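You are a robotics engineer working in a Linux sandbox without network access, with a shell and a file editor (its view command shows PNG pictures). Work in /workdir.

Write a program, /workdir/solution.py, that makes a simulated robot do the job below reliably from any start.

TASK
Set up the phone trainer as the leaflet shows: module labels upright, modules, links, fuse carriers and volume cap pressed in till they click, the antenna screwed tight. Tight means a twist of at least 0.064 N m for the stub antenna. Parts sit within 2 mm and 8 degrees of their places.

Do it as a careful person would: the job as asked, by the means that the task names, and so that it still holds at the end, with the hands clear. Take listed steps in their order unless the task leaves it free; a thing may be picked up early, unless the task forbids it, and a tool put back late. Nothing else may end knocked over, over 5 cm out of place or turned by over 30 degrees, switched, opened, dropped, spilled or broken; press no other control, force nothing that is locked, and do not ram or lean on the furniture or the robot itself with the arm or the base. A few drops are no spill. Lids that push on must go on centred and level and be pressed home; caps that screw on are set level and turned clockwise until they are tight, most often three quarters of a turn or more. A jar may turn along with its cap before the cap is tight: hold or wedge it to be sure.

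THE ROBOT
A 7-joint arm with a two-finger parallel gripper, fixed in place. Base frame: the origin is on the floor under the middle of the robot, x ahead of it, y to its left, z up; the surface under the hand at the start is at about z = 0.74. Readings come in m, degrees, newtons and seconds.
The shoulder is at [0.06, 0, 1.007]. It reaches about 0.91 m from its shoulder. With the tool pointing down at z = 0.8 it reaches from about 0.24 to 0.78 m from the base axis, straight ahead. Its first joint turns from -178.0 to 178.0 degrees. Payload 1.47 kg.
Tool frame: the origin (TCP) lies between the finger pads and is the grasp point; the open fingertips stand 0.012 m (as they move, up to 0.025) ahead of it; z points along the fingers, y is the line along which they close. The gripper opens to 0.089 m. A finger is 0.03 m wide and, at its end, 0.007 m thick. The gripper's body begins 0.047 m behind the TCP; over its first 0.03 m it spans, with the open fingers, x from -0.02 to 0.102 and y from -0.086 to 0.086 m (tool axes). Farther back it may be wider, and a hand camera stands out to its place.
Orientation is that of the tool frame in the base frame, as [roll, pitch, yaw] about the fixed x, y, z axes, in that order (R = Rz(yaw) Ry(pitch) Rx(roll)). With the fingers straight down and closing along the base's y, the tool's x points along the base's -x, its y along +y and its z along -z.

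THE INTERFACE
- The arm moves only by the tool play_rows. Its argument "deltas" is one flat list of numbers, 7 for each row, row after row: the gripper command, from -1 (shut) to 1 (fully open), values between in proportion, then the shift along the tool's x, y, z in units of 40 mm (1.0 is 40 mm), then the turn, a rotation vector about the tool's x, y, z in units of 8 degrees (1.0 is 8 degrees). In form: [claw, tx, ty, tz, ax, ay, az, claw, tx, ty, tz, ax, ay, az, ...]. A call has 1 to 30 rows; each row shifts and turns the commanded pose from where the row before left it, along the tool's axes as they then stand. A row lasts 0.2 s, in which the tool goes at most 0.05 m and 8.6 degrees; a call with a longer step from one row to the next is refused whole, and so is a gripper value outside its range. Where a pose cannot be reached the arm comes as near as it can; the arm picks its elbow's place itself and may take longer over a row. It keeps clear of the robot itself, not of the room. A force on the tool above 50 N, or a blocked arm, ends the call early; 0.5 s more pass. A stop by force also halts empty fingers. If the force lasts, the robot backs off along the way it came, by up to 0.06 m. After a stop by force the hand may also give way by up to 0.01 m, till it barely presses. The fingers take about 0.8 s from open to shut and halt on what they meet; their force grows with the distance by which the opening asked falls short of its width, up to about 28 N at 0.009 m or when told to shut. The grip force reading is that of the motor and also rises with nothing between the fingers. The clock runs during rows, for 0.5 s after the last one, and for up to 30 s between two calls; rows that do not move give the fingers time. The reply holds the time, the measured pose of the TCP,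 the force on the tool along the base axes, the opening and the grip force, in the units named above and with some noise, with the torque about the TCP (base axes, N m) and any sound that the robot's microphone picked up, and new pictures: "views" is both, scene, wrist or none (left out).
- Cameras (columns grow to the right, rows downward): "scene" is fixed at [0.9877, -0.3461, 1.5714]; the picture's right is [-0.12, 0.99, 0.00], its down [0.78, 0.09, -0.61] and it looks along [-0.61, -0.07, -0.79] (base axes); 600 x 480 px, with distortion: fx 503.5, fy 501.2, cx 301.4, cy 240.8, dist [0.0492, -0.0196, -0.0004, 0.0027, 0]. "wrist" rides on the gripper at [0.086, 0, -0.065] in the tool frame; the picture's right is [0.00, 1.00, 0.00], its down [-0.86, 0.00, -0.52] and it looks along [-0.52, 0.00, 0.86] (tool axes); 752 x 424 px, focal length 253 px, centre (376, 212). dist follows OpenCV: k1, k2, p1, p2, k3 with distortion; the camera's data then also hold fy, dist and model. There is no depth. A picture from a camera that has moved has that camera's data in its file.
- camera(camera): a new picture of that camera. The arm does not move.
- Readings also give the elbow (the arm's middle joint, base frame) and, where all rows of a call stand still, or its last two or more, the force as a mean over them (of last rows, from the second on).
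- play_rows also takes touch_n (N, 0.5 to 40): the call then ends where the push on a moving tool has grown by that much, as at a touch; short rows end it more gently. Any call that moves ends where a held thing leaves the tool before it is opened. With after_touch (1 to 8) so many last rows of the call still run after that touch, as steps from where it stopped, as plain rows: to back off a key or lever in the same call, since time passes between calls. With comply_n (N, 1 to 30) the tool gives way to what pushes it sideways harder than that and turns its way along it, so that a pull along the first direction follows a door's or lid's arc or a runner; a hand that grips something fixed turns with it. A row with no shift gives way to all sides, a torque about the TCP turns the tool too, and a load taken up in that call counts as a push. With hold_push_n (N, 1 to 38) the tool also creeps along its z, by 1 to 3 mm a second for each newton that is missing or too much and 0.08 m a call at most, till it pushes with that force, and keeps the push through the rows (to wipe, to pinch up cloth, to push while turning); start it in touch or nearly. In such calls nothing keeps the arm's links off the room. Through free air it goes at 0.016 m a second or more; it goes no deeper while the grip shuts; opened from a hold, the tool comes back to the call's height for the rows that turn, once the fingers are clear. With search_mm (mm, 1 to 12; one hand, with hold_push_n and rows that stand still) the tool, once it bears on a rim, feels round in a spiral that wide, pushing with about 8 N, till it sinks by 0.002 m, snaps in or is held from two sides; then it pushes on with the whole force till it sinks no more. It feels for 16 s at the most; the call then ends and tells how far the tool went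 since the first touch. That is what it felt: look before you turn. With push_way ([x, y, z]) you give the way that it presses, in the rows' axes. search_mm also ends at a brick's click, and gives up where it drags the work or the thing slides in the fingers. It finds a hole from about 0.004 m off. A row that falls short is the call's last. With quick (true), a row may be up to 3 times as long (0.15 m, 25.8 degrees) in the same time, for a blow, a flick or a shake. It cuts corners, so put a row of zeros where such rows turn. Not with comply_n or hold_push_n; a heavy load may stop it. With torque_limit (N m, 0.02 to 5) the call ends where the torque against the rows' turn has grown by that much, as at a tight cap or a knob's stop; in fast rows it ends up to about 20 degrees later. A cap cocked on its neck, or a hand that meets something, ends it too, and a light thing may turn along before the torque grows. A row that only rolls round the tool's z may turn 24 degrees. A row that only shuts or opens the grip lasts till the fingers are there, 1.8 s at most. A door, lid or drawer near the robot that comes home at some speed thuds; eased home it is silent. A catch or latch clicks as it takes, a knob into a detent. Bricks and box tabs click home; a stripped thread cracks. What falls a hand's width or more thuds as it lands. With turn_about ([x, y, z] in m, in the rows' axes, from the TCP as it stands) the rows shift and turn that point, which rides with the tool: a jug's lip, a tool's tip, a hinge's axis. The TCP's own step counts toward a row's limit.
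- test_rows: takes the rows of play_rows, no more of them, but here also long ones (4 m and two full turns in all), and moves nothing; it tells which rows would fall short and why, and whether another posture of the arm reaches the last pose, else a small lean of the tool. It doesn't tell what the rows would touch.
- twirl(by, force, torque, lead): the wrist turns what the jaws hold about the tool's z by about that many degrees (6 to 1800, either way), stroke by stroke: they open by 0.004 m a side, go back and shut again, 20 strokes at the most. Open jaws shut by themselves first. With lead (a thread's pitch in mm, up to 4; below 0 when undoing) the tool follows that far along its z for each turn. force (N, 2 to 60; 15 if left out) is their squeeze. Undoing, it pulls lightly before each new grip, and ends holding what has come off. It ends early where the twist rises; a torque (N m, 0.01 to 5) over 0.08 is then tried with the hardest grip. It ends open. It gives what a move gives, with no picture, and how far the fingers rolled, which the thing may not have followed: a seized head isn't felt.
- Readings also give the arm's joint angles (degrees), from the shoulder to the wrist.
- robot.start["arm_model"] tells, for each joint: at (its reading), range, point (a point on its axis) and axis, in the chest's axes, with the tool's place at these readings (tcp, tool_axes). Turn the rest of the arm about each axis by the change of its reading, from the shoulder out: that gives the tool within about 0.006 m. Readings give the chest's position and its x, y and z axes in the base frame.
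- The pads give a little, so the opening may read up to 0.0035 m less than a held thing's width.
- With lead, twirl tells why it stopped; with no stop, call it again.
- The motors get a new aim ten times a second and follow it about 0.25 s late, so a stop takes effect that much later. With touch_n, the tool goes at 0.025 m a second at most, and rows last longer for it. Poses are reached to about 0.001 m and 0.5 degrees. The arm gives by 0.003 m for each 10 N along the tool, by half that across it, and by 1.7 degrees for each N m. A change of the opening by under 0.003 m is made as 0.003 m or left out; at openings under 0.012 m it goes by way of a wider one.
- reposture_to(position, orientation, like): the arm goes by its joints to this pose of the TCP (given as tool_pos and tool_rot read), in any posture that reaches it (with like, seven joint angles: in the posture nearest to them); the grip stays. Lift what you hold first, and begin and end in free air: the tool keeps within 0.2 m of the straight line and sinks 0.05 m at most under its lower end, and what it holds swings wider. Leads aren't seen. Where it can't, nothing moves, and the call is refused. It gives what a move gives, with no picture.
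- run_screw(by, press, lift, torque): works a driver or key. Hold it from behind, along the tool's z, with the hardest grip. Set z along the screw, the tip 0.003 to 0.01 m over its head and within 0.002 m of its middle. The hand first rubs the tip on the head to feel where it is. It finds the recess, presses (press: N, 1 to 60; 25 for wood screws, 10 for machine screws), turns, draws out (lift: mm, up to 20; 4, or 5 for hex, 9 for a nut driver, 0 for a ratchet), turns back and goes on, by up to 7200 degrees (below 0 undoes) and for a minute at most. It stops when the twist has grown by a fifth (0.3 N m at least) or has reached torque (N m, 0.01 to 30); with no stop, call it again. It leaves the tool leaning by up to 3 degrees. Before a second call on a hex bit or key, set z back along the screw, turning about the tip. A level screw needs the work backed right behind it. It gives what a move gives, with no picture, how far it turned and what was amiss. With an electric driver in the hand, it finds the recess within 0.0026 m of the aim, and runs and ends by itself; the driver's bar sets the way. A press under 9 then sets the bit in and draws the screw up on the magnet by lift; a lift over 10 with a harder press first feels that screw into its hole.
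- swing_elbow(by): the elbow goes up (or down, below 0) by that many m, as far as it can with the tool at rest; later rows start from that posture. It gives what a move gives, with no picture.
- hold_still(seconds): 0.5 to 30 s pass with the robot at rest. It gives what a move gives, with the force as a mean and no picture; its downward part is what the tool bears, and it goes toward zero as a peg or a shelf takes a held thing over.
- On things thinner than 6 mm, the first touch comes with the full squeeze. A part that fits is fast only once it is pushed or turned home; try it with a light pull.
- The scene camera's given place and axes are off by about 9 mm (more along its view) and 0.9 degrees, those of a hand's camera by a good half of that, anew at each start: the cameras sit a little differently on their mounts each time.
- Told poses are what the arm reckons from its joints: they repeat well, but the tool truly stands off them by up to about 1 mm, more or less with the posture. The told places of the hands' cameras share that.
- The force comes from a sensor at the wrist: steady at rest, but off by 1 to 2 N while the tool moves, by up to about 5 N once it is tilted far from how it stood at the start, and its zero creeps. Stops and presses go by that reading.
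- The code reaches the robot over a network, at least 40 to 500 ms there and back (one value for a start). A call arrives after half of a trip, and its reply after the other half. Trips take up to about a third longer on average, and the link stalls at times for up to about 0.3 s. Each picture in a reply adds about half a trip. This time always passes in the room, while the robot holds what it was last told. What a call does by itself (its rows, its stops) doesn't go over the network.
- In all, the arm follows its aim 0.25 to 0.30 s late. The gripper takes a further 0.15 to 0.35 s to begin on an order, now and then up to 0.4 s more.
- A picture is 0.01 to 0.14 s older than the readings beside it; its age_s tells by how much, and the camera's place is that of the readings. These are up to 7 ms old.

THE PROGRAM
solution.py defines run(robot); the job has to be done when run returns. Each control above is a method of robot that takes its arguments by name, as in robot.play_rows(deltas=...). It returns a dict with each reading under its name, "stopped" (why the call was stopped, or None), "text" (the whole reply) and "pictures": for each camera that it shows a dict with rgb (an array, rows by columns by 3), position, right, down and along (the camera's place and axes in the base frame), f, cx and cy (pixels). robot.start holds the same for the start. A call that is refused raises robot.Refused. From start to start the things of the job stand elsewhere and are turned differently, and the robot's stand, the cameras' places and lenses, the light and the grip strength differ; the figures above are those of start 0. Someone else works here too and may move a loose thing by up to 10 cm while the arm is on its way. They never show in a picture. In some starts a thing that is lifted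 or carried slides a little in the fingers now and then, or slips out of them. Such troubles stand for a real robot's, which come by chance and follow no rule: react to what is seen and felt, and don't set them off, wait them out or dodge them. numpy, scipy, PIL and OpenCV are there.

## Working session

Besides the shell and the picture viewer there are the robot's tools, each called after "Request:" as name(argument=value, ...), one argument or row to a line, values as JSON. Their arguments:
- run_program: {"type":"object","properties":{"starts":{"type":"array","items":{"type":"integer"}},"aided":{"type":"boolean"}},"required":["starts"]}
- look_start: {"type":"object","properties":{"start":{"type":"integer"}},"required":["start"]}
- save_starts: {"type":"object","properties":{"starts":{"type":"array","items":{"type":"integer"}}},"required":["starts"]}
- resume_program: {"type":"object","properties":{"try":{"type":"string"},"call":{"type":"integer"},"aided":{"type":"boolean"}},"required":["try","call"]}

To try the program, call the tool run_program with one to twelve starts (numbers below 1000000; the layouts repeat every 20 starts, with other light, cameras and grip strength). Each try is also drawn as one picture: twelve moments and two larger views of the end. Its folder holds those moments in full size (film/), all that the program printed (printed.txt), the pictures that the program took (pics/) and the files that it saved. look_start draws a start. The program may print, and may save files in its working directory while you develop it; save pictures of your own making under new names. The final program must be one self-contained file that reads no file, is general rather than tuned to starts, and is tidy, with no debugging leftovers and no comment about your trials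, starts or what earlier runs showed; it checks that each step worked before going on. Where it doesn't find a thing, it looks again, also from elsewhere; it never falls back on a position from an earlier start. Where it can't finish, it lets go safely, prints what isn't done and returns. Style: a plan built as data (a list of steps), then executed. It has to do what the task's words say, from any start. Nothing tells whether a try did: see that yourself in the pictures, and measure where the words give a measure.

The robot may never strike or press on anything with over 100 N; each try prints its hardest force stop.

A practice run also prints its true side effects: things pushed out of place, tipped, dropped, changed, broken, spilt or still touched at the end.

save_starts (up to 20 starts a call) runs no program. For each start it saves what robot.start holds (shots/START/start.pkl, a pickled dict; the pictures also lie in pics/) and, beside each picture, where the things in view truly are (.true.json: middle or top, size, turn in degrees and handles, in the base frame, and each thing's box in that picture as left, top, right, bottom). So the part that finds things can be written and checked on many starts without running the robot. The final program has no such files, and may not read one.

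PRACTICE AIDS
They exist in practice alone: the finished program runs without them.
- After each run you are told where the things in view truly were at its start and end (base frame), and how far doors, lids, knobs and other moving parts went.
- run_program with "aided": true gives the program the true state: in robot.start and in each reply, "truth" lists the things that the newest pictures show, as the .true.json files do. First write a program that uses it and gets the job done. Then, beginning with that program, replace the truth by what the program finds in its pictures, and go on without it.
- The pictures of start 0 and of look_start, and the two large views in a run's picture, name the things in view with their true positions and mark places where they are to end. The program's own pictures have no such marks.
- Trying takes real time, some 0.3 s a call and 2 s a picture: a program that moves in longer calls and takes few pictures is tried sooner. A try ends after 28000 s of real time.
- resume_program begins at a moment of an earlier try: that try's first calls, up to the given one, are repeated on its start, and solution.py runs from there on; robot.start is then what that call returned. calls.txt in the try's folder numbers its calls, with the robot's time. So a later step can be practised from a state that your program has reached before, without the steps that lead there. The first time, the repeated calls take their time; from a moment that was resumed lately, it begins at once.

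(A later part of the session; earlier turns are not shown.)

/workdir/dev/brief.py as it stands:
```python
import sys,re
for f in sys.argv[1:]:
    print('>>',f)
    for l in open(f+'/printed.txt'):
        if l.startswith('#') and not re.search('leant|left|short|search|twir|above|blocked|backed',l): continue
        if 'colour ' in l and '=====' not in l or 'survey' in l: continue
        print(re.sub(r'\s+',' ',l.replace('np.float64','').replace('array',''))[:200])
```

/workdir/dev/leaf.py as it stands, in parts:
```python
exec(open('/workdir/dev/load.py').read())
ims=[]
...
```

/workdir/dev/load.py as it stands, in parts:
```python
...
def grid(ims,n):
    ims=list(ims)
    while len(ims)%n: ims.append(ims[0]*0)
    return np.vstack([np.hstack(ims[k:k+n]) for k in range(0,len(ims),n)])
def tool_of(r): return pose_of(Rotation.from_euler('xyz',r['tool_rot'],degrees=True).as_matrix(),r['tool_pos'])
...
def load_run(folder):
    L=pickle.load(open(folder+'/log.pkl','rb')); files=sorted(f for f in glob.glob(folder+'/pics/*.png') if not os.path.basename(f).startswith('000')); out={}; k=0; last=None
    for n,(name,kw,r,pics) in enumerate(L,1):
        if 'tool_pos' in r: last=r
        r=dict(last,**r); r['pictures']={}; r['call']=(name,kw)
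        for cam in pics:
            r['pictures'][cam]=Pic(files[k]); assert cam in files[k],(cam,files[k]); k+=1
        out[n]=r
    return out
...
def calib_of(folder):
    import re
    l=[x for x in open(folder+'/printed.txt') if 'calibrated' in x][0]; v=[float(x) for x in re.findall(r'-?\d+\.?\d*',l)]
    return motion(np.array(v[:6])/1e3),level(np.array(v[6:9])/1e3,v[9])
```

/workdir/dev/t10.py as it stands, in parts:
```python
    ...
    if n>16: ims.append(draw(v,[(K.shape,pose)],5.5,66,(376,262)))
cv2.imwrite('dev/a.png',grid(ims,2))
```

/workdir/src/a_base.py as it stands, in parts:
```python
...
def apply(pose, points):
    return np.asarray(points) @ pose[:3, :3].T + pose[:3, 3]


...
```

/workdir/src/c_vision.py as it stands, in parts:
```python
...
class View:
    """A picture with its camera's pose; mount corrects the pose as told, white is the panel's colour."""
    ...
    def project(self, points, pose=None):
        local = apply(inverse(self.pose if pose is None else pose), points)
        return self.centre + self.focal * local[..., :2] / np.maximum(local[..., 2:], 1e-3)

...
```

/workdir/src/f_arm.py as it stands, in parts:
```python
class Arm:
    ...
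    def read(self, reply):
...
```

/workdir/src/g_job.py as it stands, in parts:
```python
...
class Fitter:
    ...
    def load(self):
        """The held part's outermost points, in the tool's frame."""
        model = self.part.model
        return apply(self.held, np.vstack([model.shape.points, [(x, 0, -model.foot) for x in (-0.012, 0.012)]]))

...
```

```bash
cd /workdir; grep -v "colour " runs/012_start4/printed.txt | head -40 | cut -c1-420; echo; grep -v "colour " runs/012_start0/printed.txt | head -16 | cut -c1-420
```

```text
   . leaflet [ -1.69 179.59 -27.65]
#1 repo t5 [ -3.5  34.9 162.9] F [-0.5  0.4 -0.3] w 0.0888 J [-58  10   3 114   3  41 -12]
#3 repo t7 [ -7.6 -33.4  84.6] F [-0.5  0.5 -0.5] w 0.0888 J [-54  25  -1 112  12  19 -20]
#5 repo t10 [-8.2 46.7 85.7] F [ 0.1 -0.4 -0.3] w 0.0888 J [-54  34   0  86  -2  75  -9]
#7 repo t14 [-37.6  -3.3 105.3] F [-0.4 -0.  -0.5] w 0.0888 J [-56  32  -2  88   1  60  77]
#9 repo t19 [22.1 -3.5 85. ] F [-0.2 -0.1 -0.1] w 0.0888 J [ -61   36    1   86   26   67 -117]
   . calibrated [ -0.19  -0.35  -1.52 -15.97   1.79   1.39] [ 408.11 -489.52  774.23] 44.94650237623057 0.03595930343732334 [37, 27, 28, 0, 0]
#11 repo t24 [282.3  95.4 150. ] F [-0.2  0.2 -0.4] w 0.0888 J [-20   4  -3 127 -14  32  34]
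   . survey red link [216.69 -70.75] 0.98; black link [276.82 -70.89] 0.90; red link [277.05 115.05] 0.86; black volu [336.69 -70.74] 0.84; grey fuse [216.63  53.41] 0.74; black link [216.82 115.14] 0.68; grey fuse [216.49  -8.72] 0.65;
#13 repo t29 [-328.3   95.7  149.9] F [-0.1 -0.1 -0.4] w 0.0888 J [-87  27  -3  93  21  47 -56]
   . survey red link [216.69 -70.75] 0.98; red modu [-336.08  -70.2 ] 0.93; black link [276.82 -70.89] 0.90; blue modu [-272.28   89.57] 0.89; teal modu [-336.32    9.75] 0.87; red link [277.05 115.05] 0.86; purple modu [-335.86   89.4 ] 0.86; black volu [336.69 -70.74] 0.84; orange modu [-272.19    9.61] 0.81; green modu [-399.76   89.34] 0.78; yellow modu [-272.37  -70.28] 0.77; white modu [-400.36    9.8 ] 0.76; g
   . ===== 14 (2, 'module', 'orange', (-0.126, 0.062))
#15 repo t32 [-280.1   10.4   50.9] F [ 0.   0.  -0.2] w 0.0888 J [-77  54  -1  58   1  67 -32]
#16 play t35 [-280.3   10.5   51.2] F [-0.2  0.1 -0.2] w 0.0501 J [-77  54  -1  58   1  67 -32] wrist
   . sight orange module [-0.23  0.12  0.04] 0.91
#17 play t37 [-280.4   10.    27.7] F [0.4 0.5 0.8] w 0.0501 J [-77  56  -1  59   1  64 -32] touch_n wrist stopped in row 2: the force on the tool changed by as much as was asked; the commanded pose now lies on the row's line, as far along as the tool got
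orange module: the fingers met something on the way down
   . recover stopped in row 2: the force on the tool changed by as much as was asked; the commanded pose now lies on the row's line, as far along as the tool got 0.0501
#18 play t39 [-280.4   10.    27.7] F [-0.1  0.  -0. ] w 0.0639 J [-77  56  -1  59   1  64 -32]
#19 play t41 [-280.2    9.6   57.5] F [-0.4  0.1 -0.8] w 0.0639 J [-77  54  -1  58   1  68 -32]
#22 play t46 [-280.2    9.6   57.6] F [-0.3  0.1 -0.5] w 0.0501 J [-77  54  -1  58   1  68 -32] wrist
   . sight orange module [-0.17 -0.16  0.03] 0.90
#23 play t48 [-280.9   10.2   27.7] F [0.6 0.8 1.2] w 0.0504 J [-77  56  -1  59   1  65 -32] touch_n wrist stopped in row 2: the force on the tool changed by as much as was asked; the commanded pose now lies on the row's line, as far along as the tool got
orange module: the fingers met something on the way down
   . recover stopped in row 2: the force on the tool changed by as much as was asked; the commanded pose now lies on the row's line, as far along as the tool got 0.0504
#24 play t50 [-281.    10.3   27.7] F [ 0.1  0.2 -0.2] w 0.0645 J [-77  56  -1  59   1  64 -32]
#25 play t52 [-280.4   10.3   57.5] F [-0.4  0.2 -0.3] w 0.0645 J [-77  54  -1  58   1  68 -32]
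#28 play t56 [-280.4   10.3   57.7] F [-0.3  0.1 -0.3] w 0.0504 J [-77  54  -1  58   1  68 -32] wrist
   . sight orange module [ 0.14 -0.36 -0.14] 0.87
#29 play t59 [-281.     9.5   28.2] F [0.2 0.6 1. ] w 0.0504 J [-77  56  -2  59   1  65 -33] touch_n wrist stopped in row 2: the force on the tool changed by as much as was asked; the commanded pose now lies on the row's line, as far along as the tool got
orange module: the fingers met something on the way down
   . recover stopped in row 2: the force on the tool changed by as much as was asked; the commanded pose now lies on the row's line, as far along as the tool got 0.0504
#30 play t61 [-281.1    9.4   28.3] F [-0.3  0.  -0.1] w 0.0645 J [-77  56  -2  59   1  65 -33]
#31 play t63 [-281.1    9.3   59.1] F [-0.1 -0.3  0.1] w 0.0645 J [-77  54  -2  58   1  68 -33]
#34 play t66 [-281.1   10.    58.1] F [-0.4 -0.   0. ] w 0.0504 J [-77  54  -2  58   1  68 -33] wrist
   . sight orange module [-0.35  0.27  0.24] 0.89
#35 play t69 [-280.6    9.3   27.3] F [0.2 0.4 1. ] w 0.0504 J [-77  57  -2  59   2  65 -33] touch_n wrist stopped in row 2: the force on the tool changed by as much as was asked; the commanded pose now lies on the row's line, as far along as the tool got
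orange module: the fingers met something on the way down
   . recover stopped in row 2: the force on the tool changed by as much as was asked; the commanded pose now lies on the row's line, as far along as the tool got 0.0504
#36 play t71 [-280.6    9.3   27.4] F [-0.3 -0.1  0.1] w 0.0645 J [-77  57  -2  59   2  65 -33]

   . leaflet [-58.92 191.61 -28.8 ]
#1 repo t5 [  7.5  32.5 157.5] F [-0.1  0.1  0. ] w 0.0887 J [-55  11   1 115   4  40 -12]
#3 repo t6 [ -3.9 -34.6  82.3] F [-0.1  0.3 -0.8] w 0.0887 J [-54  26   0 112  13  19 -22]
#5 repo t8 [-5.7 45.5 82.6] F [ 0.1 -0.1  0.1] w 0.0887 J [-54  35   0  85  -2  75  -9]
#7 repo t11 [-34.3  -4.9 102.5] F [ 0.1  0.5 -0.2] w 0.0887 J [-55  32  -2  88   1  60  76]
#9 repo t16 [25.6 -4.4 82.3] F [ 0.   0.  -0.2] w 0.0887 J [ -60   37    1   85   26   67 -118]
   . calibrated [ 3.9   4.71 -5.13  2.88  2.45  5.21] [ 409.   -492.2   777.48] 45.806761737625685 0.03226899752249324 [36, 26, 28, 19, 0]
#11 repo t20 [280.2  97.1 153. ] F [ 0.2  0.1 -0.1] w 0.0887 J [-22   3   0 127 -14  32  32]
   . survey red link [277.02 114.65] 0.98; red link [217.64 -69.86] 0.97; black link [277.31 -70.01] 0.95; black volu [336.66 -69.65] 0.93; black link [336.32 114.71] 0.92; black link [217.56 114.69] 0.85; grey fuse [217.5  -8.6] 0.72; black ante [276.89  -8.53] 0.70; grey fuse [217.62  53.44] 0.87; grey fuse [277.05  53.14] 0.65; grey fuse [336.7   53.09] 0.64;
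#13 repo t24 [-331.2   88.   153.8] F [ 0.1  0.1 -0.3] w 0.0887 J [-86  29  -3  90  20  49 -56]
   . survey red link [277.02 114.65] 0.98; yellow modu [-272.35  -68.96] 0.97; red link [217.64 -69.86] 0.97; blue modu [-272.31   89.84] 0.96; red modu [-335.65  -69.09] 0.96; black link [277.31 -70.01] 0.95; orange modu [-272.34   10.08] 0.95; white modu [-399.24   10.14] 0.94; black volu [336.66 -69.65] 0.93; purple modu [-335.6    89.74] 0.93; black link [336.32 114.71] 0.92; teal modu [-335.77   10.05] 0.90; gre
   . ===== 14 (2, 'module', 'orange', (-0.126, 0.062))
#15 repo t27 [-281.2    4.5   54.2] F [ 0.1 -0.  -0.7] w 0.0887 J [-77  55  -1  57   1  67 -33]
#16 play t28 [-281.6    3.5   55.2] F [-0.1  0.1 -0.2] w 0.05 J [-77  56  -1  56   1  68 -33] wrist
   . sight orange module [ 0.44 -0.11  0.72] 0.96
#17 play t31 [-281.8    4.3   28.3] F [0.6 0.5 0.8] w 0.05 J [-77  58  -1  55   1  67 -34] touch_n wrist stopped in row 2: the force on the tool changed by as much as was asked; the commanded pose now lies on the row's line, as far along as the tool got
```

```bash
cd /workdir && sed -i 's/heard|leant|left|short|search|twir/leant|left|short|search|twir|above|blocked|backed/' dev/brief.py && python dev/brief.py runs/012_start1 | grep -v "sight\|around\|panel" | cut -c1-170
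```

```text
>> runs/012_start1
 . leaflet [ 15.39 177.71 -28.08] 
 . calibrated [-1.11 -0.51 -2.11 -6.19 -7.01 2.87] [ 414. -484.28 774.44] 45.00904159844618 0.03950749261480269 [37, 27, 28, 35, 32] 
 . ===== 16 (2, 'module', 'orange', (-0.126, 0.062)) 
 . gripped [-0.12 0.35 0.02 -2.04 -0.01 0.98] [-272.35 9.8 -17.61] [ 0.27 -0.33 27.37] 
 . held [ 0.1 -1. 0.43 -34.35 -0.48 1.21] 0.73 px 0.98 0.036 
 . held [ -0.23 -0.72 0.68 -31.29 1.61 -0.34] 0.72 px 1.06 0.036 
 . inserted [ 0.31 -0.23 10.22 -0.4 -1.99 -3.43] 
 . home module False [-0. -0.04 4.52 -3.88 -0.21 1.81] 
 . pressed [-0.55 -0.86 0.04] 
 . ===== 47 (2, 'module', 'green', (-0.042, 0.062)) 
 . gripped [-0.17 0.12 -0.01 -4.38 0.82 -5.01] [-399.76 90.45 -18.11] [-2.35 0.67 29.01] 
 . held [-0.01 -0.31 0.86 26.98 -1.09 0.89] 0.35 px 0.83 0.036 
 . held [ 0.1 0.27 0.57 31.58 -0.42 0.64] 0.28 px 1.03 0.036 
green module: the part has slipped 
 . recover chest axes: [[1.0, 0.0, 0.0], [0.0, 1.0, 0.0], [0.0, 0.0, 1.0]] 0.036 
 . held [ 0.38 -0.06 0.28 31.86 -1.39 1.9 ] 0.3 px 1.19 0.036 
 . held [-0.11 -0.07 0.98 41.99 -1.53 1.51] 0.35 px 1.25 0.036 
 . inserted [-0.4 -1.55 14.58 2.01 0.37 4.03] 
#66 play t128 [-41.9 65.1 37.6] F [-1.2 -0.1 7.7] w 0.036 J [-58 21 -2 121 6 29 -20] search_mm the tool went since the first touch: [-0.0001, 0.0006, -0.0034] 
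 . searched [-0.58 0.48 8.1 -8.46 3.77 -1.82] 
 . home module False [-0.58 0.48 8.1 -8.46 3.77 -1.82] 
 . pressed [-1.47 0.11 -0.06] 
 . ===== 78 (2, 'module', 'red', (0.042, 0.062)) 
 . gripped [ 0.38 -0.07 0.01 1.48 -0.01 -8.12] [-335.46 -70.43 -18.09] [-7.49 -0.4 30.98] 
 . held [ -0.14 -0.21 -3.13 -33.08 0.02 -1.54] 0.94 px 2.39 0.036 
 . held [ -0.4 -0.04 -2.8 -36.63 -1.17 -0.71] 0.82 px 2.02 0.036 
 . inserted [ 0.15 0.21 12.01 3.73 -0.96 -0.82] 
 . home module False [-0.01 0.62 5.85 -3.26 -2.52 -0.09] 
 . pressed [-0.77 -0. -0.06] 
 . ===== 107 (2, 'module', 'blue', (0.126, 0.062)) 
 . gripped [-0.09 0.8 0.04 3.54 0.56 2.37] [-272.35 90.48 -17.9 ] [-0.03 0.02 27.56] 
 . held [ -0.59 -1.47 0.86 -25.05 -0.47 -0.36] 0.62 px 1.56 0.036 
 . held [ -0.25 -0.93 1. -31.94 -0.8 -2.02] 0.69 px 1.22 0.036 
 . inserted [ 0.23 0.26 9.26 0.43 -0.68 1.71] 
 . home module False [-0.2 0.21 4.56 -1.32 -0.67 1.71] 
 . pressed [-1. 0.58 -0.36] 
 . ===== 138 (3, 'module', 'teal', (-0.126, 0.0)) 
 . gripped [ 0.31 0.3 0.02 1.69 2.59 -4.43] [-335.82 9.43 -17.74] [-2.91 0.55 30.05] 
 . held [ 0. 0.81 -0.79 6.18 0.68 -0.02] 0.65 px 0.44 0.036 
 . held [ 0.41 -0.17 0.19 5.72 0.84 0.48] 0.65 px 0.92 0.036 
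 . inserted [-0.75 -0.14 10.1 0.42 -2.12 5.45] 
 . home module False [-0.39 0.09 4.4 -1.34 4.75 2.51] 
 . pressed [-0.63 0.02 0.24] 
 . ===== 168 (3, 'module', 'yellow', (-0.042, 0.0)) 
 . gripped [ 0.15 -0.04 -0.01 -1.29 -0.07 2.68] [-271.6 -70.13 -18. ] [-6.12 -0.37 31.49] 
 . held [-0.29 0.32 -1.15 -3.36 -1.19 0.33] 0.79 px 0.8 0.036 
 . held [-0.41 0.55 -0.18 2.13 -2.4 1.33] 0.58 px 1.25 0.036 
 . inserted [ 0.14 -0.27 9.18 -2.88 -0.61 3.58] 
 . home module False [ 0.09 -0.3 4.91 -8.11 1.04 2.98] 
 . pressed [-1.74 -0.71 -0.06] 
 . ===== 198 (3, 'module', 'purple', (0.042, 0.0)) 
 . gripped [ 0.15 -0.02 0.02 -1.55 1.97 2.89] [-335.35 89.79 -18.09] [ 0.57 -0.47 26.95] 
 . held [ -0.06 -0.51 0.7 -16.04 -0.6 0.8 ] 0.53 px 0.76 0.036 
 . held [ 0.21 -0.75 1.03 -19.59 -1.4 0.96] 0.62 px 1.09 0.036 
 . inserted [-0.01 -0.13 10.03 -1.68 0.13 2.27] 
 . home module False [-0.01 -0.08 5.13 -5.17 0.13 2.27] 
 . pressed [-1.15 -0.79 0.04] 
 . ===== 228 (3, 'module', 'white', (0.126, 0.0)) 
 . gripped [-0.48 -0.13 -0.01 -3.34 -0.46 1.11] [-400.47 9.57 -17.49] [-7.39 -0.45 31.06] 
 . held [ -0.23 0.34 -0.31 -18.35 0.86 -0.94] 0.53 px 1.0 0.036 
 . held [ 0. 0.05 0.38 -0.21 1.02 -0.9 ] 0.49 px 0.41 0.036 
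 . inserted [-0.05 -0.29 9.67 -1.61 2.39 -1.01] 
 . home module False [ 0.03 -0.16 3.9 -6.85 3.95 -1.75] 
 . pressed [-1.94 -0.39 -0.26] 
 . ===== 257 (4, 'link', 'black', (-0.084, 0.062)) 
 . gripped [-0.39 -0.47 0.01 2.43 -3.5 4.75] [216.01 114.68 -18.06] [-1.09 0.02 30.03] 
 . held [ 0.12 -0.54 0.12 0.82 -4.98 -1.06] 0.8 px 1.17 0.0121 
 . held [-0.45 -0.16 -0.06 -0.46 -3.28 -2.77] 0.68 px 0.73 0.0121 
 . inserted [-0.57 -0.55 1.38 5.94 0.71 -0.07] 
 . home link False [-0.64 -0.22 1.18 0.7 0.74 -0.05] 
 . pressed [ 0.74 -0.05 0.04] 
 . ===== 286 (4, 'link', 'black', (0.0, 0.062)) 
 . gripped [-0.17 0.86 -0. -2.62 -0.04 -3.12] [272.52 -70.34 -18.02] [-0.01 -0.17 29.78] 
 . held [ -0.26 -0.18 0.06 1.24 -11.49 0.66] 0.43 px 0.82 0.0121 
 . held [-0.4 -0.18 0.04 0.11 1.78 -0.48] 0.54 px 0.75 0.0121 
 . inserted [-0.61 -2.01 10.71 -2.13 -5.35 -2.08] 
#300 play t541 [-5.1 62.4 31.5] F [0.1 0.9 7.7] w 0.0121 J [ -54 25 -2 112 3 43 -102] search_mm the tool went since the first touch: [-0.0036, -0.0026, -0.0098] stops so 
 . searched [ -4.26 0.32 0.91 -9.1 -10.6 -7.39] 
 . home link False [ -4.26 0.32 0.91 -9.1 -10.6 -7.39] 
 . pressed [ 0.14 -0.12 0.14] 
 . ===== 313 (4, 'link', 'black', (0.084, 0.062)) 
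 . gripped [-0.22 0.04 0. 0.3 -2.24 -0.93] [336.54 53.1 -17.98] [-0.55 -0.54 29.84] 
 . held [ 0.42 -1.18 -0.58 3.78 -4.7 -0.16] 0.64 px 2.98 0.0121 
 . held [-0.24 -0.24 -0.27 0.86 5.08 -1.44] 0.62 px 0.55 0.0121 
 . inserted [-0.49 -0.06 9.37 0.68 -2.06 0.05] 
 . home link False [-0.54 0.52 1.37 0.69 -0.32 -1.7 ] 
 . pressed [ 0.6 -0.71 -0.16] 
 . ===== 343 (4, 'link', 'black', (-0.084, 0.0)) 
 . gripped [ 0.28 0.25 -0.01 -0.49 1.15 5.95] [332.56 115.26 -17.92] [-0.1 0.11 29.29] 
 . held [-0.18 -0.12 0.03 0.14 -3.02 1.44] 0.41 px 0.46 0.0121 
 . held [ 0.02 -0.35 -0.15 1.26 -2.26 0.68] 0.61 px 0.82 0.0121 
 . inserted [ 0.39 -0.62 11.03 -1.01 0.75 6.31] 
#357 play t644 [-88.7 0.6 31.3] F [0.4 0.5 7.7] w 0.0121 J [ -62 39 0 89 1 52 -107] search_mm the tool went since the first touch: [-0.0041, -0.0019, -0.0099] stops so fa
 . searched [ -4.38 0.58 1.14 -11.49 -2.67 -4.24] 
 . home link False [ -4.38 0.58 1.14 -11.49 -2.67 -4.24] 
 . pressed [ 0.2 -0.59 0.14] 
 . ===== 369 (4, 'link', 'black', (0.0, 0.0)) 
 . gripped [-0.06 0.33 0. -1.69 -0.86 0.5 ] [216.53 -8.79 -18.03] [-0.48 0.26 30.3 ] 
 . held [-0.35 0.08 -0.03 -0.36 -8.25 0.83] 0.66 px 0.64 0.0121 
 . held [-0.51 0.16 -0.13 -0.85 2.88 -0.69] 0.71 px 0.63 0.0121 
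 . inserted [-0.25 0.04 0.94 3.37 0.06 -1.56] 
 . home link False [-0.18 0.06 0.84 1.63 0.07 -1.55] 
 . pressed [ 0.67 -0.9 0.04] 
 . ===== 401 (4, 'link', 'black', (0.084, 0.0)) 
 . gripped [ 0.01 -0.58 0. 1.26 0.02 -7.65] [276.55 52.21 -17.99] [ 0.17 0.56 30.05] 
 . held [ 0.06 0.2 0.06 -2.12 -3.7 -2.06] 0.78 px 0.49 0.0121 
 . held [ 0.01 0.18 0.23 -1.57 2.58 -0.48] 0.79 px 0.52 0.0121 
 . inserted [-0.21 -0.48 9.13 -8.64 7.35 -7.34] 
 . home link False [-0.47 -0.23 1.23 -5.2 2.07 -5.62] 
 . pressed [ 1.59 -0.26 0.04] 
 . ===== 431 (5, 'link', 'red', (-0.076, -0.064)) 
 . gripped [ 0.02 0.24 -0. -1.31 -0.9 -3.85] [216.17 -70.4 -18.04] [ 0.4 0.15 29.61] 
 . held [ -0.48 0.2 -0.1 -1.53 -13.21 0.44] 0.75 px 0.94 0.0121 
 . held [ 0.15 -0.11 -0.25 0.25 -15.35 0.87] 0.7 px 0.51 0.0121 
 . inserted [-0.77 -0.1 9.42 1.49 -1.05 0.41] 
 . home link True [-0.41 0.06 0.23 -5.49 -1.04 0.4 ] 
 . ===== 452 (5, 'link', 'red', (0.074, -0.064)) 
 . gripped [-0.29 0.75 0. -3.21 -1.17 1.3 ] [276.36 116.02 -17.9 ] [ 4.47 -0.07 33.24] 
 . held [-0.11 -0.19 -0.42 -0.2 -3.68 -0.12] 0.66 px 0.72 0.0121 
 . held [-0.07 -0.14 -0.18 -0.33 -1.25 -0. ] 0.71 px 0.37 0.0121 
 . inserted [-0.52 -0.02 1.17 -1.3 0.35 -2.23] 
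 . home link False [-0.59 0.22 1.27 0.38 0.36 6.04] 
 . pressed [-1.05 -0.59 0.14] 
 . ===== 480 (6, 'fuse carrier', 'grey', (-0.126, -0.064)) 
 . gripped [-0.19 0.22 0.01 -1.11 1.11 7.57] [216. 53.5 -17.82] [ 0.01 0.22 29.99] 
 . held [ 0.55 -0.06 0.03 -0.24 -17.56 1.22] 0.73 px 0.58 0.0121 
 . held [ 0.54 0.09 -0.14 0.19 -19.2 2.33] 0.63 px 0.8 0.0121 
 . inserted [-0.05 0.96 10.52 3.06 1.59 -0.01] 
 . home fuse carrier False [-0.72 0.2 5.02 1.3 5.06 -3.53] 
 . pressed [ 0.59 -1.62 -0.06] 
 . ===== 514 (6, 'fuse carrier', 'grey', (0.024, -0.064)) 
 . gripped [-0.08 0.27 0. -0.02 -0.35 3.95] [336.09 -8.78 -17.91] [-0.1 -0.01 29.77] 
 . held [ 0.51 0.08 -0.56 -0.56 11.75 -0.3 ] 0.64 px 1.86 0.0121 
 . held [ 0.27 0.09 -0.24 -0.52 -5.78 0.49] 0.64 px 0.73 0.0121 
 . inserted [-0.85 0.11 9.79 3.27 -1.23 -0.05] 
 . home fuse carrier False [-1.09 0.36 4.69 -7.2 2.28 -1.8 ] 
 . pressed [-0.58 -2.64 0.24] 
 . ===== 551 (7, 'volume cap', 'black', (0.13, -0.064)) 
 . gripped [-0.02 -0.25 0.01 0.56 0.87 -0.09] [336.89 -71.22 -28.73] [-2.43 -0. 30.24] 
 . held [-0.45 -0.54 -0.03 1.78 7.6 -0.07] 0.72 px 1.32 0.022 
 . held [-0.34 -0.22 0.23 0.59 11.85 -0.09] 0.7 px 0.87 0.022 
 . inserted [ 0.27 0.22 1.39 -1.9 5.76 -5.65] 
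 . home volume cap True [ 0.34 0.56 -0.01 -7.06 5.77 -4.83] 
 . ===== 567 (7, 'antenna', 'black', (0.146, 0.096)) 
 . gripped [-0.12 0.16 0. -2. 0.68 0. ] [276.77 -7.84 -29.07] [ 0.83 0.04 54.83] 
 . held [-1.01 -0.34 0.19 -1.49 13.32 0.13] 0.51 px 1.49 0.0112 
 . held [-0.42 -0.3 -0.01 -3.31 12.17 0.14] 0.52 px 0.63 0.0112 
 . inserted [-0.09 0.11 3.79 1.77 1.37 -1.65] 
#578 twir t1069 [146. 95.7 60.6] F [-0.8 -0.1 1.5] w 0.0177 J [ -7 19 -34 119 16 46 85] stops so far: 2, the hardest at 50 N fingers rolled: 720.0 strokes: 5 
 . twirled [-0.73 0.28 2.73] 
#579 twir t1105 [145.1 95.2 59.8] F [-0.9 -0.1 1.5] w 0.0177 J [-15 18 -25 119 11 46 28] stops so far: 2, the hardest at 50 N fingers rolled: 333.0 strokes: 5 stopped: th
 . twirled [-1.32 -0.98 1.93] 
 . twist [ 0.05 -0.03 0.1 ] -77.2 
```

```bash
cd /workdir && for s in 1 2; do n=$(grep -n "stops so far: 1" runs/012_start$s/printed.txt | head -1 | cut -d: -f1); sed -n "$((n-7)),$((n+4))p" runs/012_start$s/printed.txt | cut -c1-330; echo; done; n=$(grep -n "stops so far: 2" runs/012_start1/printed.txt | head -1 | cut -d: -f1); sed -n "$((n-7)),$((n+4))p" runs/012_start1/printed.txt | cut -c1-330; grep -v "colour " runs/012_start1/printed.txt | grep -A22 "===== 47 " | cut -c1-200;  grep -A9 "===== 286 \|===== 343 " runs/012_start1/printed.txt | cut -c1-150
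```

```text
#189 play t341 [-42.6   0.6  53.2] F [0.4 0.8 4.2] w 0.0 J [-54  35  -4  92   3  53 -15]
#190 play t342 [-42.5   0.8  53.2] F [-0.2  0.5  8. ] w 0.0 J [-54  35  -5  92   3  53 -15]
#191 play t344 [-42.4   1.   53.1] F [ 0.3  1.  12. ] w 0.0 J [-54  35  -5  93   3  52 -15]
#192 play t345 [-42.2   1.2  53.1] F [-0.2  1.4 15.7] w 0.0 J [-54  34  -5  93   3  52 -15]
#193 play t346 [-42.2   1.3  52.7] F [-0.1  1.4 18.9] w 0.0 J [-54  34  -5  94   3  52 -15]
#194 play t348 [-42.1   1.7  52.2] F [-0.5  0.6 21.6] w 0.0 J [-54  34  -5  94   3  51 -15]
#195 play t349 [-42.1   1.8  51.8] F [-0.2  1.  25. ] w 0.0 J [-54  34  -5  94   3  50 -15]
#196 play t351 [-41.5   2.1  48.5] F [-0.   1.1  1.7] w 0.0 J [-54  34  -5  94   3  50 -15] heard: snap stops so far: 1, the hardest at 50 N stopped in row 2: the force on the tool passed its limit at 50 N (the readings are from after the stop); the commanded pose is now the measured one
#197 play t352 [-41.7   1.6  48.5] F [-0.6  0.1  0.3] w 0.0 J [-54  35  -5  93   3  52 -15] stops so far: 1, the hardest at 50 N
   . pressed [-1.74 -0.71 -0.06]
#198 play t353 [-42.4   2.5  82.4] F [-0.2  0.4 -0.2] w 0.0 J [-54  32  -5  92   3  56 -15] stops so far: 1, the hardest at 50 N
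   . ===== 198 (3, 'module', 'purple', (0.042, 0.0))

#128 play t192 [120.9  51.2  53. ] F [-0.3  0.6  0.8] w 0.0 J [-41  24  -2 110   1  46   3] touch_n stopped in row 1: the force on the tool changed by as much as was asked; the commanded pose now lies on the row's line, as far along as the tool got
#129 play t193 [120.8  51.4  53. ] F [0.2 0.9 4.9] w 0.0 J [-41  23  -2 111   1  46   3]
#130 play t194 [120.8  51.7  53. ] F [-0.3  0.8  9. ] w 0.0 J [-40  23  -2 111   1  45   3]
#131 play t196 [120.8  51.8  52.9] F [ 0.1  1.7 13.3] w 0.0 J [-41  23  -2 111   1  45   3]
#132 play t197 [120.8  52.1  52.7] F [-0.4  2.2 17.2] w 0.0 J [-40  23  -2 111   1  45   3]
#133 play t198 [120.8  52.3  52.3] F [-0.1  2.6 20.5] w 0.0 J [-40  23  -2 112   1  44   3]
#134 play t199 [120.8  52.8  51.9] F [-0.2  0.5 22.3] w 0.0 J [-40  23  -2 112   1  44   3]
#135 play t200 [120.6  53.7  48.7] F [-1.8  2.8 42.6] w 0.0 J [-40  23  -2 113   1  43   3] heard: snap stops so far: 1, the hardest at 50 N stopped in row 3: the force on the tool passed its limit at 50 N (the readings are from after the stop); the commanded pose is now the measured one
#136 play t202 [120.6  53.1  48.5] F [-0.3  0.4  1.9] w 0.0 J [-40  24  -2 111   1  45   3] stops so far: 1, the hardest at 50 N
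   . pressed [-1.74  0.35  0.06]
#137 play t202 [120.8  53.5  82.2] F [-0.4  0.6 -0.1] w 0.0 J [-40  20  -2 110   1  50   3] stops so far: 1, the hardest at 50 N
   . ===== 137 (3, 'module', 'teal', (-0.126, 0.0))

#219 play t392 [42.6 -0.3 53.4] F [0.7 0.8 5.2] w 0.0 J [-48  32  -2  96   1  51  -6] stops so far: 1, the hardest at 50 N
#220 play t393 [42.5 -0.1 53.4] F [-0.1  0.9  9.1] w 0.0 J [-48  32  -2  97   1  51  -5] stops so far: 1, the hardest at 50 N
#221 play t394 [42.5  0.1 53.4] F [ 0.1  1.8 12.7] w 0.0 J [-48  32  -2  97   1  50  -5] stops so far: 1, the hardest at 50 N
#222 play t396 [42.8  0.6 53.2] F [-0.5  0.4 15.1] w 0.0 J [-48  32  -2  98   1  50  -5] stops so far: 1, the hardest at 50 N
#223 play t397 [42.9  0.9 52.9] F [-0.2  0.3 18.3] w 0.0 J [-48  32  -2  98   1  49  -5] stops so far: 1, the hardest at 50 N
#224 play t399 [43.   1.3 52.5] F [ 0.3  0.6 22.2] w 0.0 J [-48  31  -2  98   1  49  -5] stops so far: 1, the hardest at 50 N
#225 play t400 [43.   1.6 52.2] F [ 0.6  0.5 24.9] w 0.0 J [-48  31  -2  99   1  48  -5] stops so far: 1, the hardest at 50 N
#226 play t401 [42.8  1.6 48.7] F [ 0.8  1.1 42.7] w 0.0 J [-48  32  -2  99   1  48  -6] heard: snap stops so far: 2, the hardest at 50 N stopped in row 3: the force on the tool passed its limit at 50 N (the readings are from after the stop); the commanded pose is now the measured one
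#227 play t403 [42.7  1.  48.4] F [-0.4  0.7  1. ] w 0.0 J [-48  32  -2  97   1  50  -5] stops so far: 2, the hardest at 50 N
   . pressed [-1.15 -0.79  0.04]
#228 play t405 [43.2  2.2 82.6] F [-0.6  0.4  0.3] w 0.0 J [-48  29  -2  96   1  54  -5] stops so far: 2, the hardest at 50 N
   . ===== 228 (3, 'module', 'white', (0.126, 0.0))
   . ===== 47 (2, 'module', 'green', (-0.042, 0.062))
#48 repo t83 [-399.9   92.3   66.9] F [ 0.1 -0.1  0.3] w 0.0 J [-91  50  -1  66  10  58 -51]
#49 play t85 [-399.9   92.2   67.1] F [-0.6 -0.1  0.2] w 0.0499 J [-91  49  -1  67   9  57 -51] wrist
   . sight green module [-0.04 -0.25 -0.09] 0.76
#50 play t88 [-399.7   92.3   10.9] F [-0.4 -0.   0.5] w 0.0499 J [-91  53  -1  69  10  51 -52] touch_n wrist
   . around (array([-0.09, -0.21,  0.13]), np.float64(0.7352692283280604)) [-0.27 -0.38  1.03]
#51 play t91 [-399.7   92.4   11.3] F [-0.4  0.3  0.5] w 0.036 J [-91  53  -1  69  10  51 -52] wrist
   . gripped [-0.17  0.12 -0.01 -4.38  0.82 -5.01] [-399.76   90.45  -18.11] [-2.35  0.67 29.01]
#52 play t93 [-399.4   92.1   85.9] F [-0.4 -0.2 -0.4] w 0.036 J [-91  48  -1  66  10  59 -51]
#53 repo t95 [-41.6  63.9  79.2] F [-0.4 -0.3 -0.5] w 0.036 J [-60  17   0 119   4  36 -18]
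   . held [-0.01 -0.31  0.86 26.98 -1.09  0.89] 0.35 px 0.83 0.036
   . panel [ 0.21  0.28  0.05  1.09  1.33 -1.05] 1.0 24
#55 play t98 [-41.9  65.1  48.2] F [-0.2  0.1 -0.2] w 0.036 J [-59  20   0 120   5  31 -18] touch_n wrist
   . held [ 0.1   0.27  0.57 31.58 -0.42  0.64] 0.28 px 1.03 0.036
green module: the part has slipped
   . recover chest axes: [[1.0, 0.0, 0.0], [0.0, 1.0, 0.0], [0.0, 0.0, 1.0]] 0.036
#56 play t99 [-41.4  65.   78.9] F [-0.4  0.2 -0.3] w 0.036 J [-59  16  -1 119   4  36 -18]
   . held [ 0.38 -0.06  0.28 31.86 -1.39  1.9 ] 0.3 px 1.19 0.036
   . panel [0.16 0.03 0.2  0.39 1.23 0.45] 0.99 24
#60 play t103 [-41.6  64.7  47.7] F [-0.5 -0.   0.4] w 0.036 J [-59  20  -1 120   6  30 -20] touch_n wrist
   . held [-0.11 -0.07  0.98 41.99 -1.53  1.51] 0.35 px 1.25 0.036
   . panel [-0.1  -0.01 -0.04  1.3   1.24 -0.41] 1.0 21
#61 play t105 [-41.9  62.8  44.1] F [-0.4 -0.2  0.4] w 0.036 J [-59  21  -1 119   5  31 -19] touch_n stopped in row 2: the force on the tool changed by as much as was asked; the commanded pose now lie
   . ===== 286 (4, 'link', 'black', (0.0, 0.062))
#287 repo t510 [275.5 -71.8  64.9] F [-0.6  0.4  0.4] w 0.0 J [-30  53   1  59  -1  68 -73] stops so far: 2, the hardest at 50 N
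#288 play t513 [276.5 -71.6  64.6] F [-0.3  0.4  0.4] w 0.026 J [-30  53   1  59  -1  68 -73] wrist stops so far: 2, the hardest at 50 N
   . colour 194 0.05 0.55 0.34 0.54
   . sight black link [-4.26  0.51  0.06] 0.76
#289 play t516 [272.1 -70.3  12. ] F [-0.1  0.3  0.6] w 0.026 J [-31  56   2  63  -1  61 -74] touch_n wrist stops so far: 2, the hardest at 50 N
   . colour 83 0.02 0.85 0.22 0.42
   . around (array([-0.17, -0.2 , -0.03]), np.float64(0.5578132328442905)) [-0.37 -0.59  0.34]
#290 play t518 [272.1 -70.3  12.2] F [-0.2  0.3  0.7] w 0.0121 J [-31  56   2  63  -1  61 -74] wrist stops so far: 2, the hardest at 50 N
   . gripped [-0.17  0.86 -0.   -2.62 -0.04 -3.12] [272.52 -70.34 -18.02] [-0.01 -0.17 29.78]
--
   . ===== 343 (4, 'link', 'black', (-0.084, 0.0))
#344 repo t614 [337.3 115.3  64.6] F [0.  0.  0.9] w 0.0 J [-18  22   0 111   0  48 -64] stops so far: 2, the hardest at 50 N
#345 play t616 [336.2 114.2  64.8] F [-0.3  0.2  0.5] w 0.026 J [-18  22   0 111   0  48 -64] wrist stops so far: 2, the hardest at 50 N
   . colour 188 0.05 0.45 0.3 0.67
   . sight black link [-4.34  0.56  0.05] 0.77
#346 play t619 [332.3 115.5  11.5] F [0.1 0.3 0.7] w 0.026 J [-18  27   0 113   0  40 -63] touch_n wrist stops so far: 2, the hardest at 50 N
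   . colour 90 0.03 0.69 0.22 0.48
   . around (array([-0.2 ,  0.02,  0.07]), np.float64(0.6498327003743337)) [ 0.12 -0.35  0.84]
#347 play t622 [332.3 115.4  11.8] F [0.1 0.3 0.8] w 0.0121 J [-18  27   0 113   0  40 -63] wrist stops so far: 2, the hardest at 50 N
   . gripped [ 0.28  0.25 -0.01 -0.49  1.15  5.95] [332.56 115.26 -17.92] [-0.1   0.11 29.29]
```

```bash
cd /workdir && python dev/brief.py runs/012_start2 | grep -v "sight\|around\|panel\|gripped\|pressed" | cut -c1-130
```

```text
>> runs/012_start2
 . leaflet [ 3.04 183.9 -28.71] 
 . calibrated [ 4.56 -0.6 -2.67 -6.65 -14.95 3.41] [ 416.62 -494.95 774.56] 44.476289698730334 0.04457987909495387 [37, 27, 28, 35
 . ===== 16 (2, 'module', 'orange', (-0.126, 0.062)) 
 . held [-0.16 -0.01 0.21 0.43 -0.13 0.33] 0.58 px 0.47 0.036 
 . held [ 0.34 0.1 -0.11 1.85 0.93 -0.85] 0.73 px 0.77 0.036 
 . inserted [-0.12 -1.22 10.15 0.19 -3.79 1.89] 
 . home module False [-0.07 -0.85 5.46 -6.8 -0.32 0.14] 
 . ===== 47 (2, 'module', 'green', (-0.042, 0.062)) 
 . held [ 0.49 0.33 -0.31 -30.31 0.41 0.86] 0.75 px 1.47 0.036 
 . held [ 0.16 0.33 -0.03 -31.91 -1.5 -0.08] 0.66 px 1.3 0.036 
 . inserted [-1.13 -0.52 10.18 0.26 7.57 3.81] 
 . home module False [-0.82 -0.47 4.69 -4.97 9.29 1.73] 
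 . ===== 77 (2, 'module', 'red', (0.042, 0.062)) 
 . held [ 0.2 0.38 -1.35 -11.02 1.33 1.83] 0.96 px 0.64 0.036 
 . held [ 0.27 0.37 -1.17 -12.23 0.49 2.5 ] 0.87 px 0.72 0.036 
 . inserted [-0.59 -0.1 10.07 -1.51 2.25 4.54] 
 . home module False [-0.44 -0.15 5.09 -5. 3.74 1.92] 
 . ===== 106 (2, 'module', 'blue', (0.126, 0.062)) 
 . held [0.52 0.58 0.35 7.41 1.05 1.1 ] 0.68 px 1.79 0.036 
 . held [ 0.45 -0.72 0.64 -32.56 0.15 0.86] 0.77 px 1.45 0.036 
 . inserted [-0.57 -0.56 9.81 -1.59 -0.01 5.63] 
 . home module False [-0.61 -0.4 4.52 -3.33 3.49 3.89] 
 . ===== 137 (3, 'module', 'teal', (-0.126, 0.0)) 
 . held [ 1.08 -0.04 -1.1 3.21 1.52 1.06] 0.8 px 2.66 0.036 
 . held [-0.05 -0.16 0.04 -5.03 0.52 -1.53] 0.83 px 0.21 0.036 
 . inserted [ 0.29 -0.02 9.33 2.97 5.38 -0.3 ] 
 . home module True [ 0.19 0. 0.27 -7.48 1.99 -2.93] 
 . ===== 157 (3, 'module', 'yellow', (-0.042, 0.0)) 
 . held [ 0.08 0.5 -0.27 -2.16 -1.02 1.95] 0.8 px 0.86 0.036 
 . held [-0.47 0.31 -0.38 -3.75 0.01 1.13] 0.78 px 1.1 0.036 
 . inserted [ 0.22 -0.37 6.49 1.07 1.03 0.45] 
 . home module False [ 0.38 -0.24 4.14 -5.91 2.59 -0.3 ] 
 . ===== 186 (3, 'module', 'purple', (0.042, 0.0)) 
 . held [ 0.07 -0.58 0.55 -11.34 -0.03 -0.49] 0.66 px 0.45 0.036 
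 . held [ -0.03 -0.34 0.69 -12.12 3.15 -2.7 ] 0.72 px 0.85 0.036 
 . inserted [-0.7 0.25 10.03 -3.44 5.53 -0.58] 
 . home module False [-0.7 0.29 5.33 -6.93 5.53 -2.33] 
 . ===== 217 (3, 'module', 'white', (0.126, 0.0)) 
 . held [ -0.11 0.5 -0.61 -12.63 0.47 -2.22] 0.63 px 0.99 0.036 
 . held [ 0.1 -0.04 -0.3 -22.07 1.84 -1.61] 0.54 px 0.59 0.036 
 . inserted [-0.11 -0.39 7.56 1.16 -1.31 -4.27] 
 . home module False [ 0.21 -0.2 6.2 -4.07 0.2 -1.65] 
 . ===== 248 (4, 'link', 'black', (-0.084, 0.062)) 
 . held [ -0.11 0.58 -0. -2.38 -11.79 0.66] 0.53 px 1.34 0.012 
 . held [-0.06 0.14 -0.36 -0.58 -0.02 0.8 ] 0.67 px 0.56 0.012 
 . inserted [-0.06 -0.86 1.29 -1.92 -4.74 -5.03] 
 . home link False [-0.12 -0.21 1.29 -3.67 -2.99 -5.02] 
 . ===== 279 (4, 'link', 'black', (0.0, 0.062)) 
 . held [ 0.03 -0.3 -0.2 0.06 -6.58 0.7 ] 0.61 px 0.71 0.012 
 . held [-0.33 -0.44 0.19 1.04 2.02 0.77] 0.78 px 1.22 0.012 
 . inserted [ 0.29 -0.17 1.35 -1.18 -1.96 6.16] 
 . home link False [ 0.22 -0.1 1.25 -1.18 -1.96 6.16] 
 . ===== 307 (4, 'link', 'black', (0.084, 0.062)) 
 . held [-0.08 -0.01 0.23 -1.18 -4.6 -0.3 ] 0.69 px 0.56 0.012 
 . held [ 0.12 0.07 -0.32 -0.77 -4.14 -0.06] 0.67 px 0.64 0.012 
 . inserted [-0.62 -0.36 1.33 -5.28 -4.28 6.05] 
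 . home link False [-0.62 -0.29 1.32 -5.38 2.71 4.33] 
 . ===== 334 (4, 'link', 'black', (-0.084, 0.0)) 
 . held [-0.47 0.37 0.3 -2.28 -8.32 -0.69] 0.58 px 1.57 0.012 
 . held [-0.15 0.15 0.12 -1.67 -2.57 0.31] 0.74 px 0.58 0.012 
 . inserted [-0.06 -0.76 1.34 1.35 2.87 6.76] 
 . home link True [-0.14 -0.28 0.04 -3.88 2.88 5.05] 
 . ===== 351 (4, 'link', 'black', (0.0, 0.0)) 
 . held [ -0.64 -0.58 0.32 0.81 -11.86 0.81] 0.69 px 2.09 0.012 
 . held [ 0.15 -0.25 -0.33 -0.26 -6.03 0.97] 0.72 px 0.83 0.012 
 . inserted [-0.07 -0.21 1.31 1.69 -1.21 7.6 ] 
 . home link False [-0.12 0.08 1.31 1.67 0.53 7.6 ] 
 . ===== 383 (4, 'link', 'black', (0.084, 0.0)) 
 . held [-0.3 -0.13 0.38 0.22 4.12 -0.47] 0.64 px 1.01 0.012 
 . held [ 0.09 0.01 -0.12 -0.98 1.22 -0.53] 0.56 px 0.34 0.012 
 . inserted [-0.18 -0.51 1.36 5.84 2.95 -6.08] 
 . home link True [-0.49 -0.18 -0.14 0.59 1.24 -6.04] 
 . ===== 400 (5, 'link', 'red', (-0.076, -0.064)) 
 . held [ -0.4 0.55 0.23 -0.85 -18.89 0.03] 0.69 px 1.76 0.012 
 . held [ 0.1 0.28 -0.32 -1.3 -17.57 -1.48] 0.61 px 0.79 0.012 
 . inserted [-0.28 -0.53 1.17 6.03 -0.11 -4.6 ] 
 . home link True [-0.26 -0.1 0.07 -0.95 1.62 -4.59] 
 . ===== 417 (5, 'link', 'red', (0.074, -0.064)) 
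 . held [ 0.25 0.34 -0.05 1.55 -1.4 -1.82] 0.77 px 0.82 0.012 
 . held [-0.05 -0.59 0. 1. -3.74 -2.06] 0.75 px 1.3 0.012 
 . inserted [ 0.01 0.39 9.23 -0.65 -0.53 3.74] 
 . home link True [-0.64 0.65 0.02 -5.91 -2.21 3.77] 
 . ===== 438 (6, 'fuse carrier', 'grey', (-0.126, -0.064)) 
 . held [ 0.34 0.36 -0.19 -0.46 -10.21 0.2 ] 0.65 px 1.03 0.012 
 . held [ 0.28 0.39 -0.16 0.99 -15.82 2.03] 0.68 px 0.95 0.012 
 . inserted [-0.99 -0.5 8. -4.08 -5.31 3.46] 
 . home fuse carrier False [ -0.52 -0.07 4.2 -11.03 -0.03 3.44] 
 . ===== 467 (6, 'fuse carrier', 'grey', (0.024, -0.064)) 
 . held [ -0.49 -0.1 0.56 -0.63 -16.72 -2.74] 0.65 px 1.91 0.012 
 . held [ 0.19 0.08 0.08 -0.37 -12.84 -0.21] 0.69 px 0.32 0.012 
 . inserted [-0. -0.03 10.17 -0.2 -0.87 3.44] 
 . home fuse carrier False [-0.07 0.45 4.87 -5.43 -0.8 6.94] 
 . ===== 499 (7, 'volume cap', 'black', (0.13, -0.064)) 
 . held [-0.26 -0.1 -0.39 -0.01 -3.65 -0. ] 0.87 px 0.35 0.022 
 . held [-0.01 -0.01 -0.51 -0.12 -5.41 -0.04] 0.84 px 0.29 0.022 
 . inserted [-0.36 0.15 1.2 -2.2 -1.58 1.76] 
 . home volume cap True [-0.13 0.23 0.09 -3.79 0.15 1.03] 
 . ===== 516 (7, 'antenna', 'black', (0.146, 0.096)) 
 . held [-0.55 -0.08 0.09 1.35 7.22 -0.11] 0.68 px 0.76 0.0112 
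 . held [-0.18 -0.27 -0.2 3.57 6.51 -0.1 ] 0.58 px 0.71 0.0112 
 . inserted [ 0.17 0.26 4.02 2.46 3.53 -0.76] 
#529 twir t816 [140.6 85.2 59.9] F [-0.7 0.5 0.1] w 0.018 J [ -7 20 -34 118 16 45 85] stops so far: 1, the hardest at 50 N fingers
 . twirled [-0.82 -0.87 2.42] 
#530 twir t851 [141. 85.7 59.2] F [-0.5 0.4 0.3] w 0.018 J [-16 19 -25 119 12 44 29] stops so far: 1, the hardest at 50 N fingers 
 . twirled [ 0.18 -0.48 1.72] 
 . twist [0. 0.01 0.09] -78.70000000000002 
```

```bash
cd /workdir && cat > dev/v1.py <<'E'
exec(open('/workdir/dev/load.py').read())
folder=sys.argv[1]; R=load_run(folder); mount,panel=calib_of(folder)
ims=[]
for n in map(int,sys.argv[2:]):
    r=R[n]; v=View(r['pictures']['wrist'],mount); T=tool_of(r)
    px=v.project(apply(T,(0,0,.022)))
    z=3; half=66
    M=np.array([[z,0,-z*(px[0]-half)],[0,z,-z*(px[1]-half-10)]],float)
    im=cv2.warpAffine(np.ascontiguousarray(r['pictures']['wrist']['rgb'][:,:,::-1]),M,(2*half*z,)*2,flags=cv2.INTER_CUBIC)
    cv2.putText(im,str(n),(5,20),0,.6,(0,0,255),2); ims.append(im)
cv2.imwrite('dev/a.png',grid(ims,4))
E
python dev/v1.py runs/012_start1 49 50 51 54 55 60 288 289 290 293 294 346
```

```text
(no output)
```

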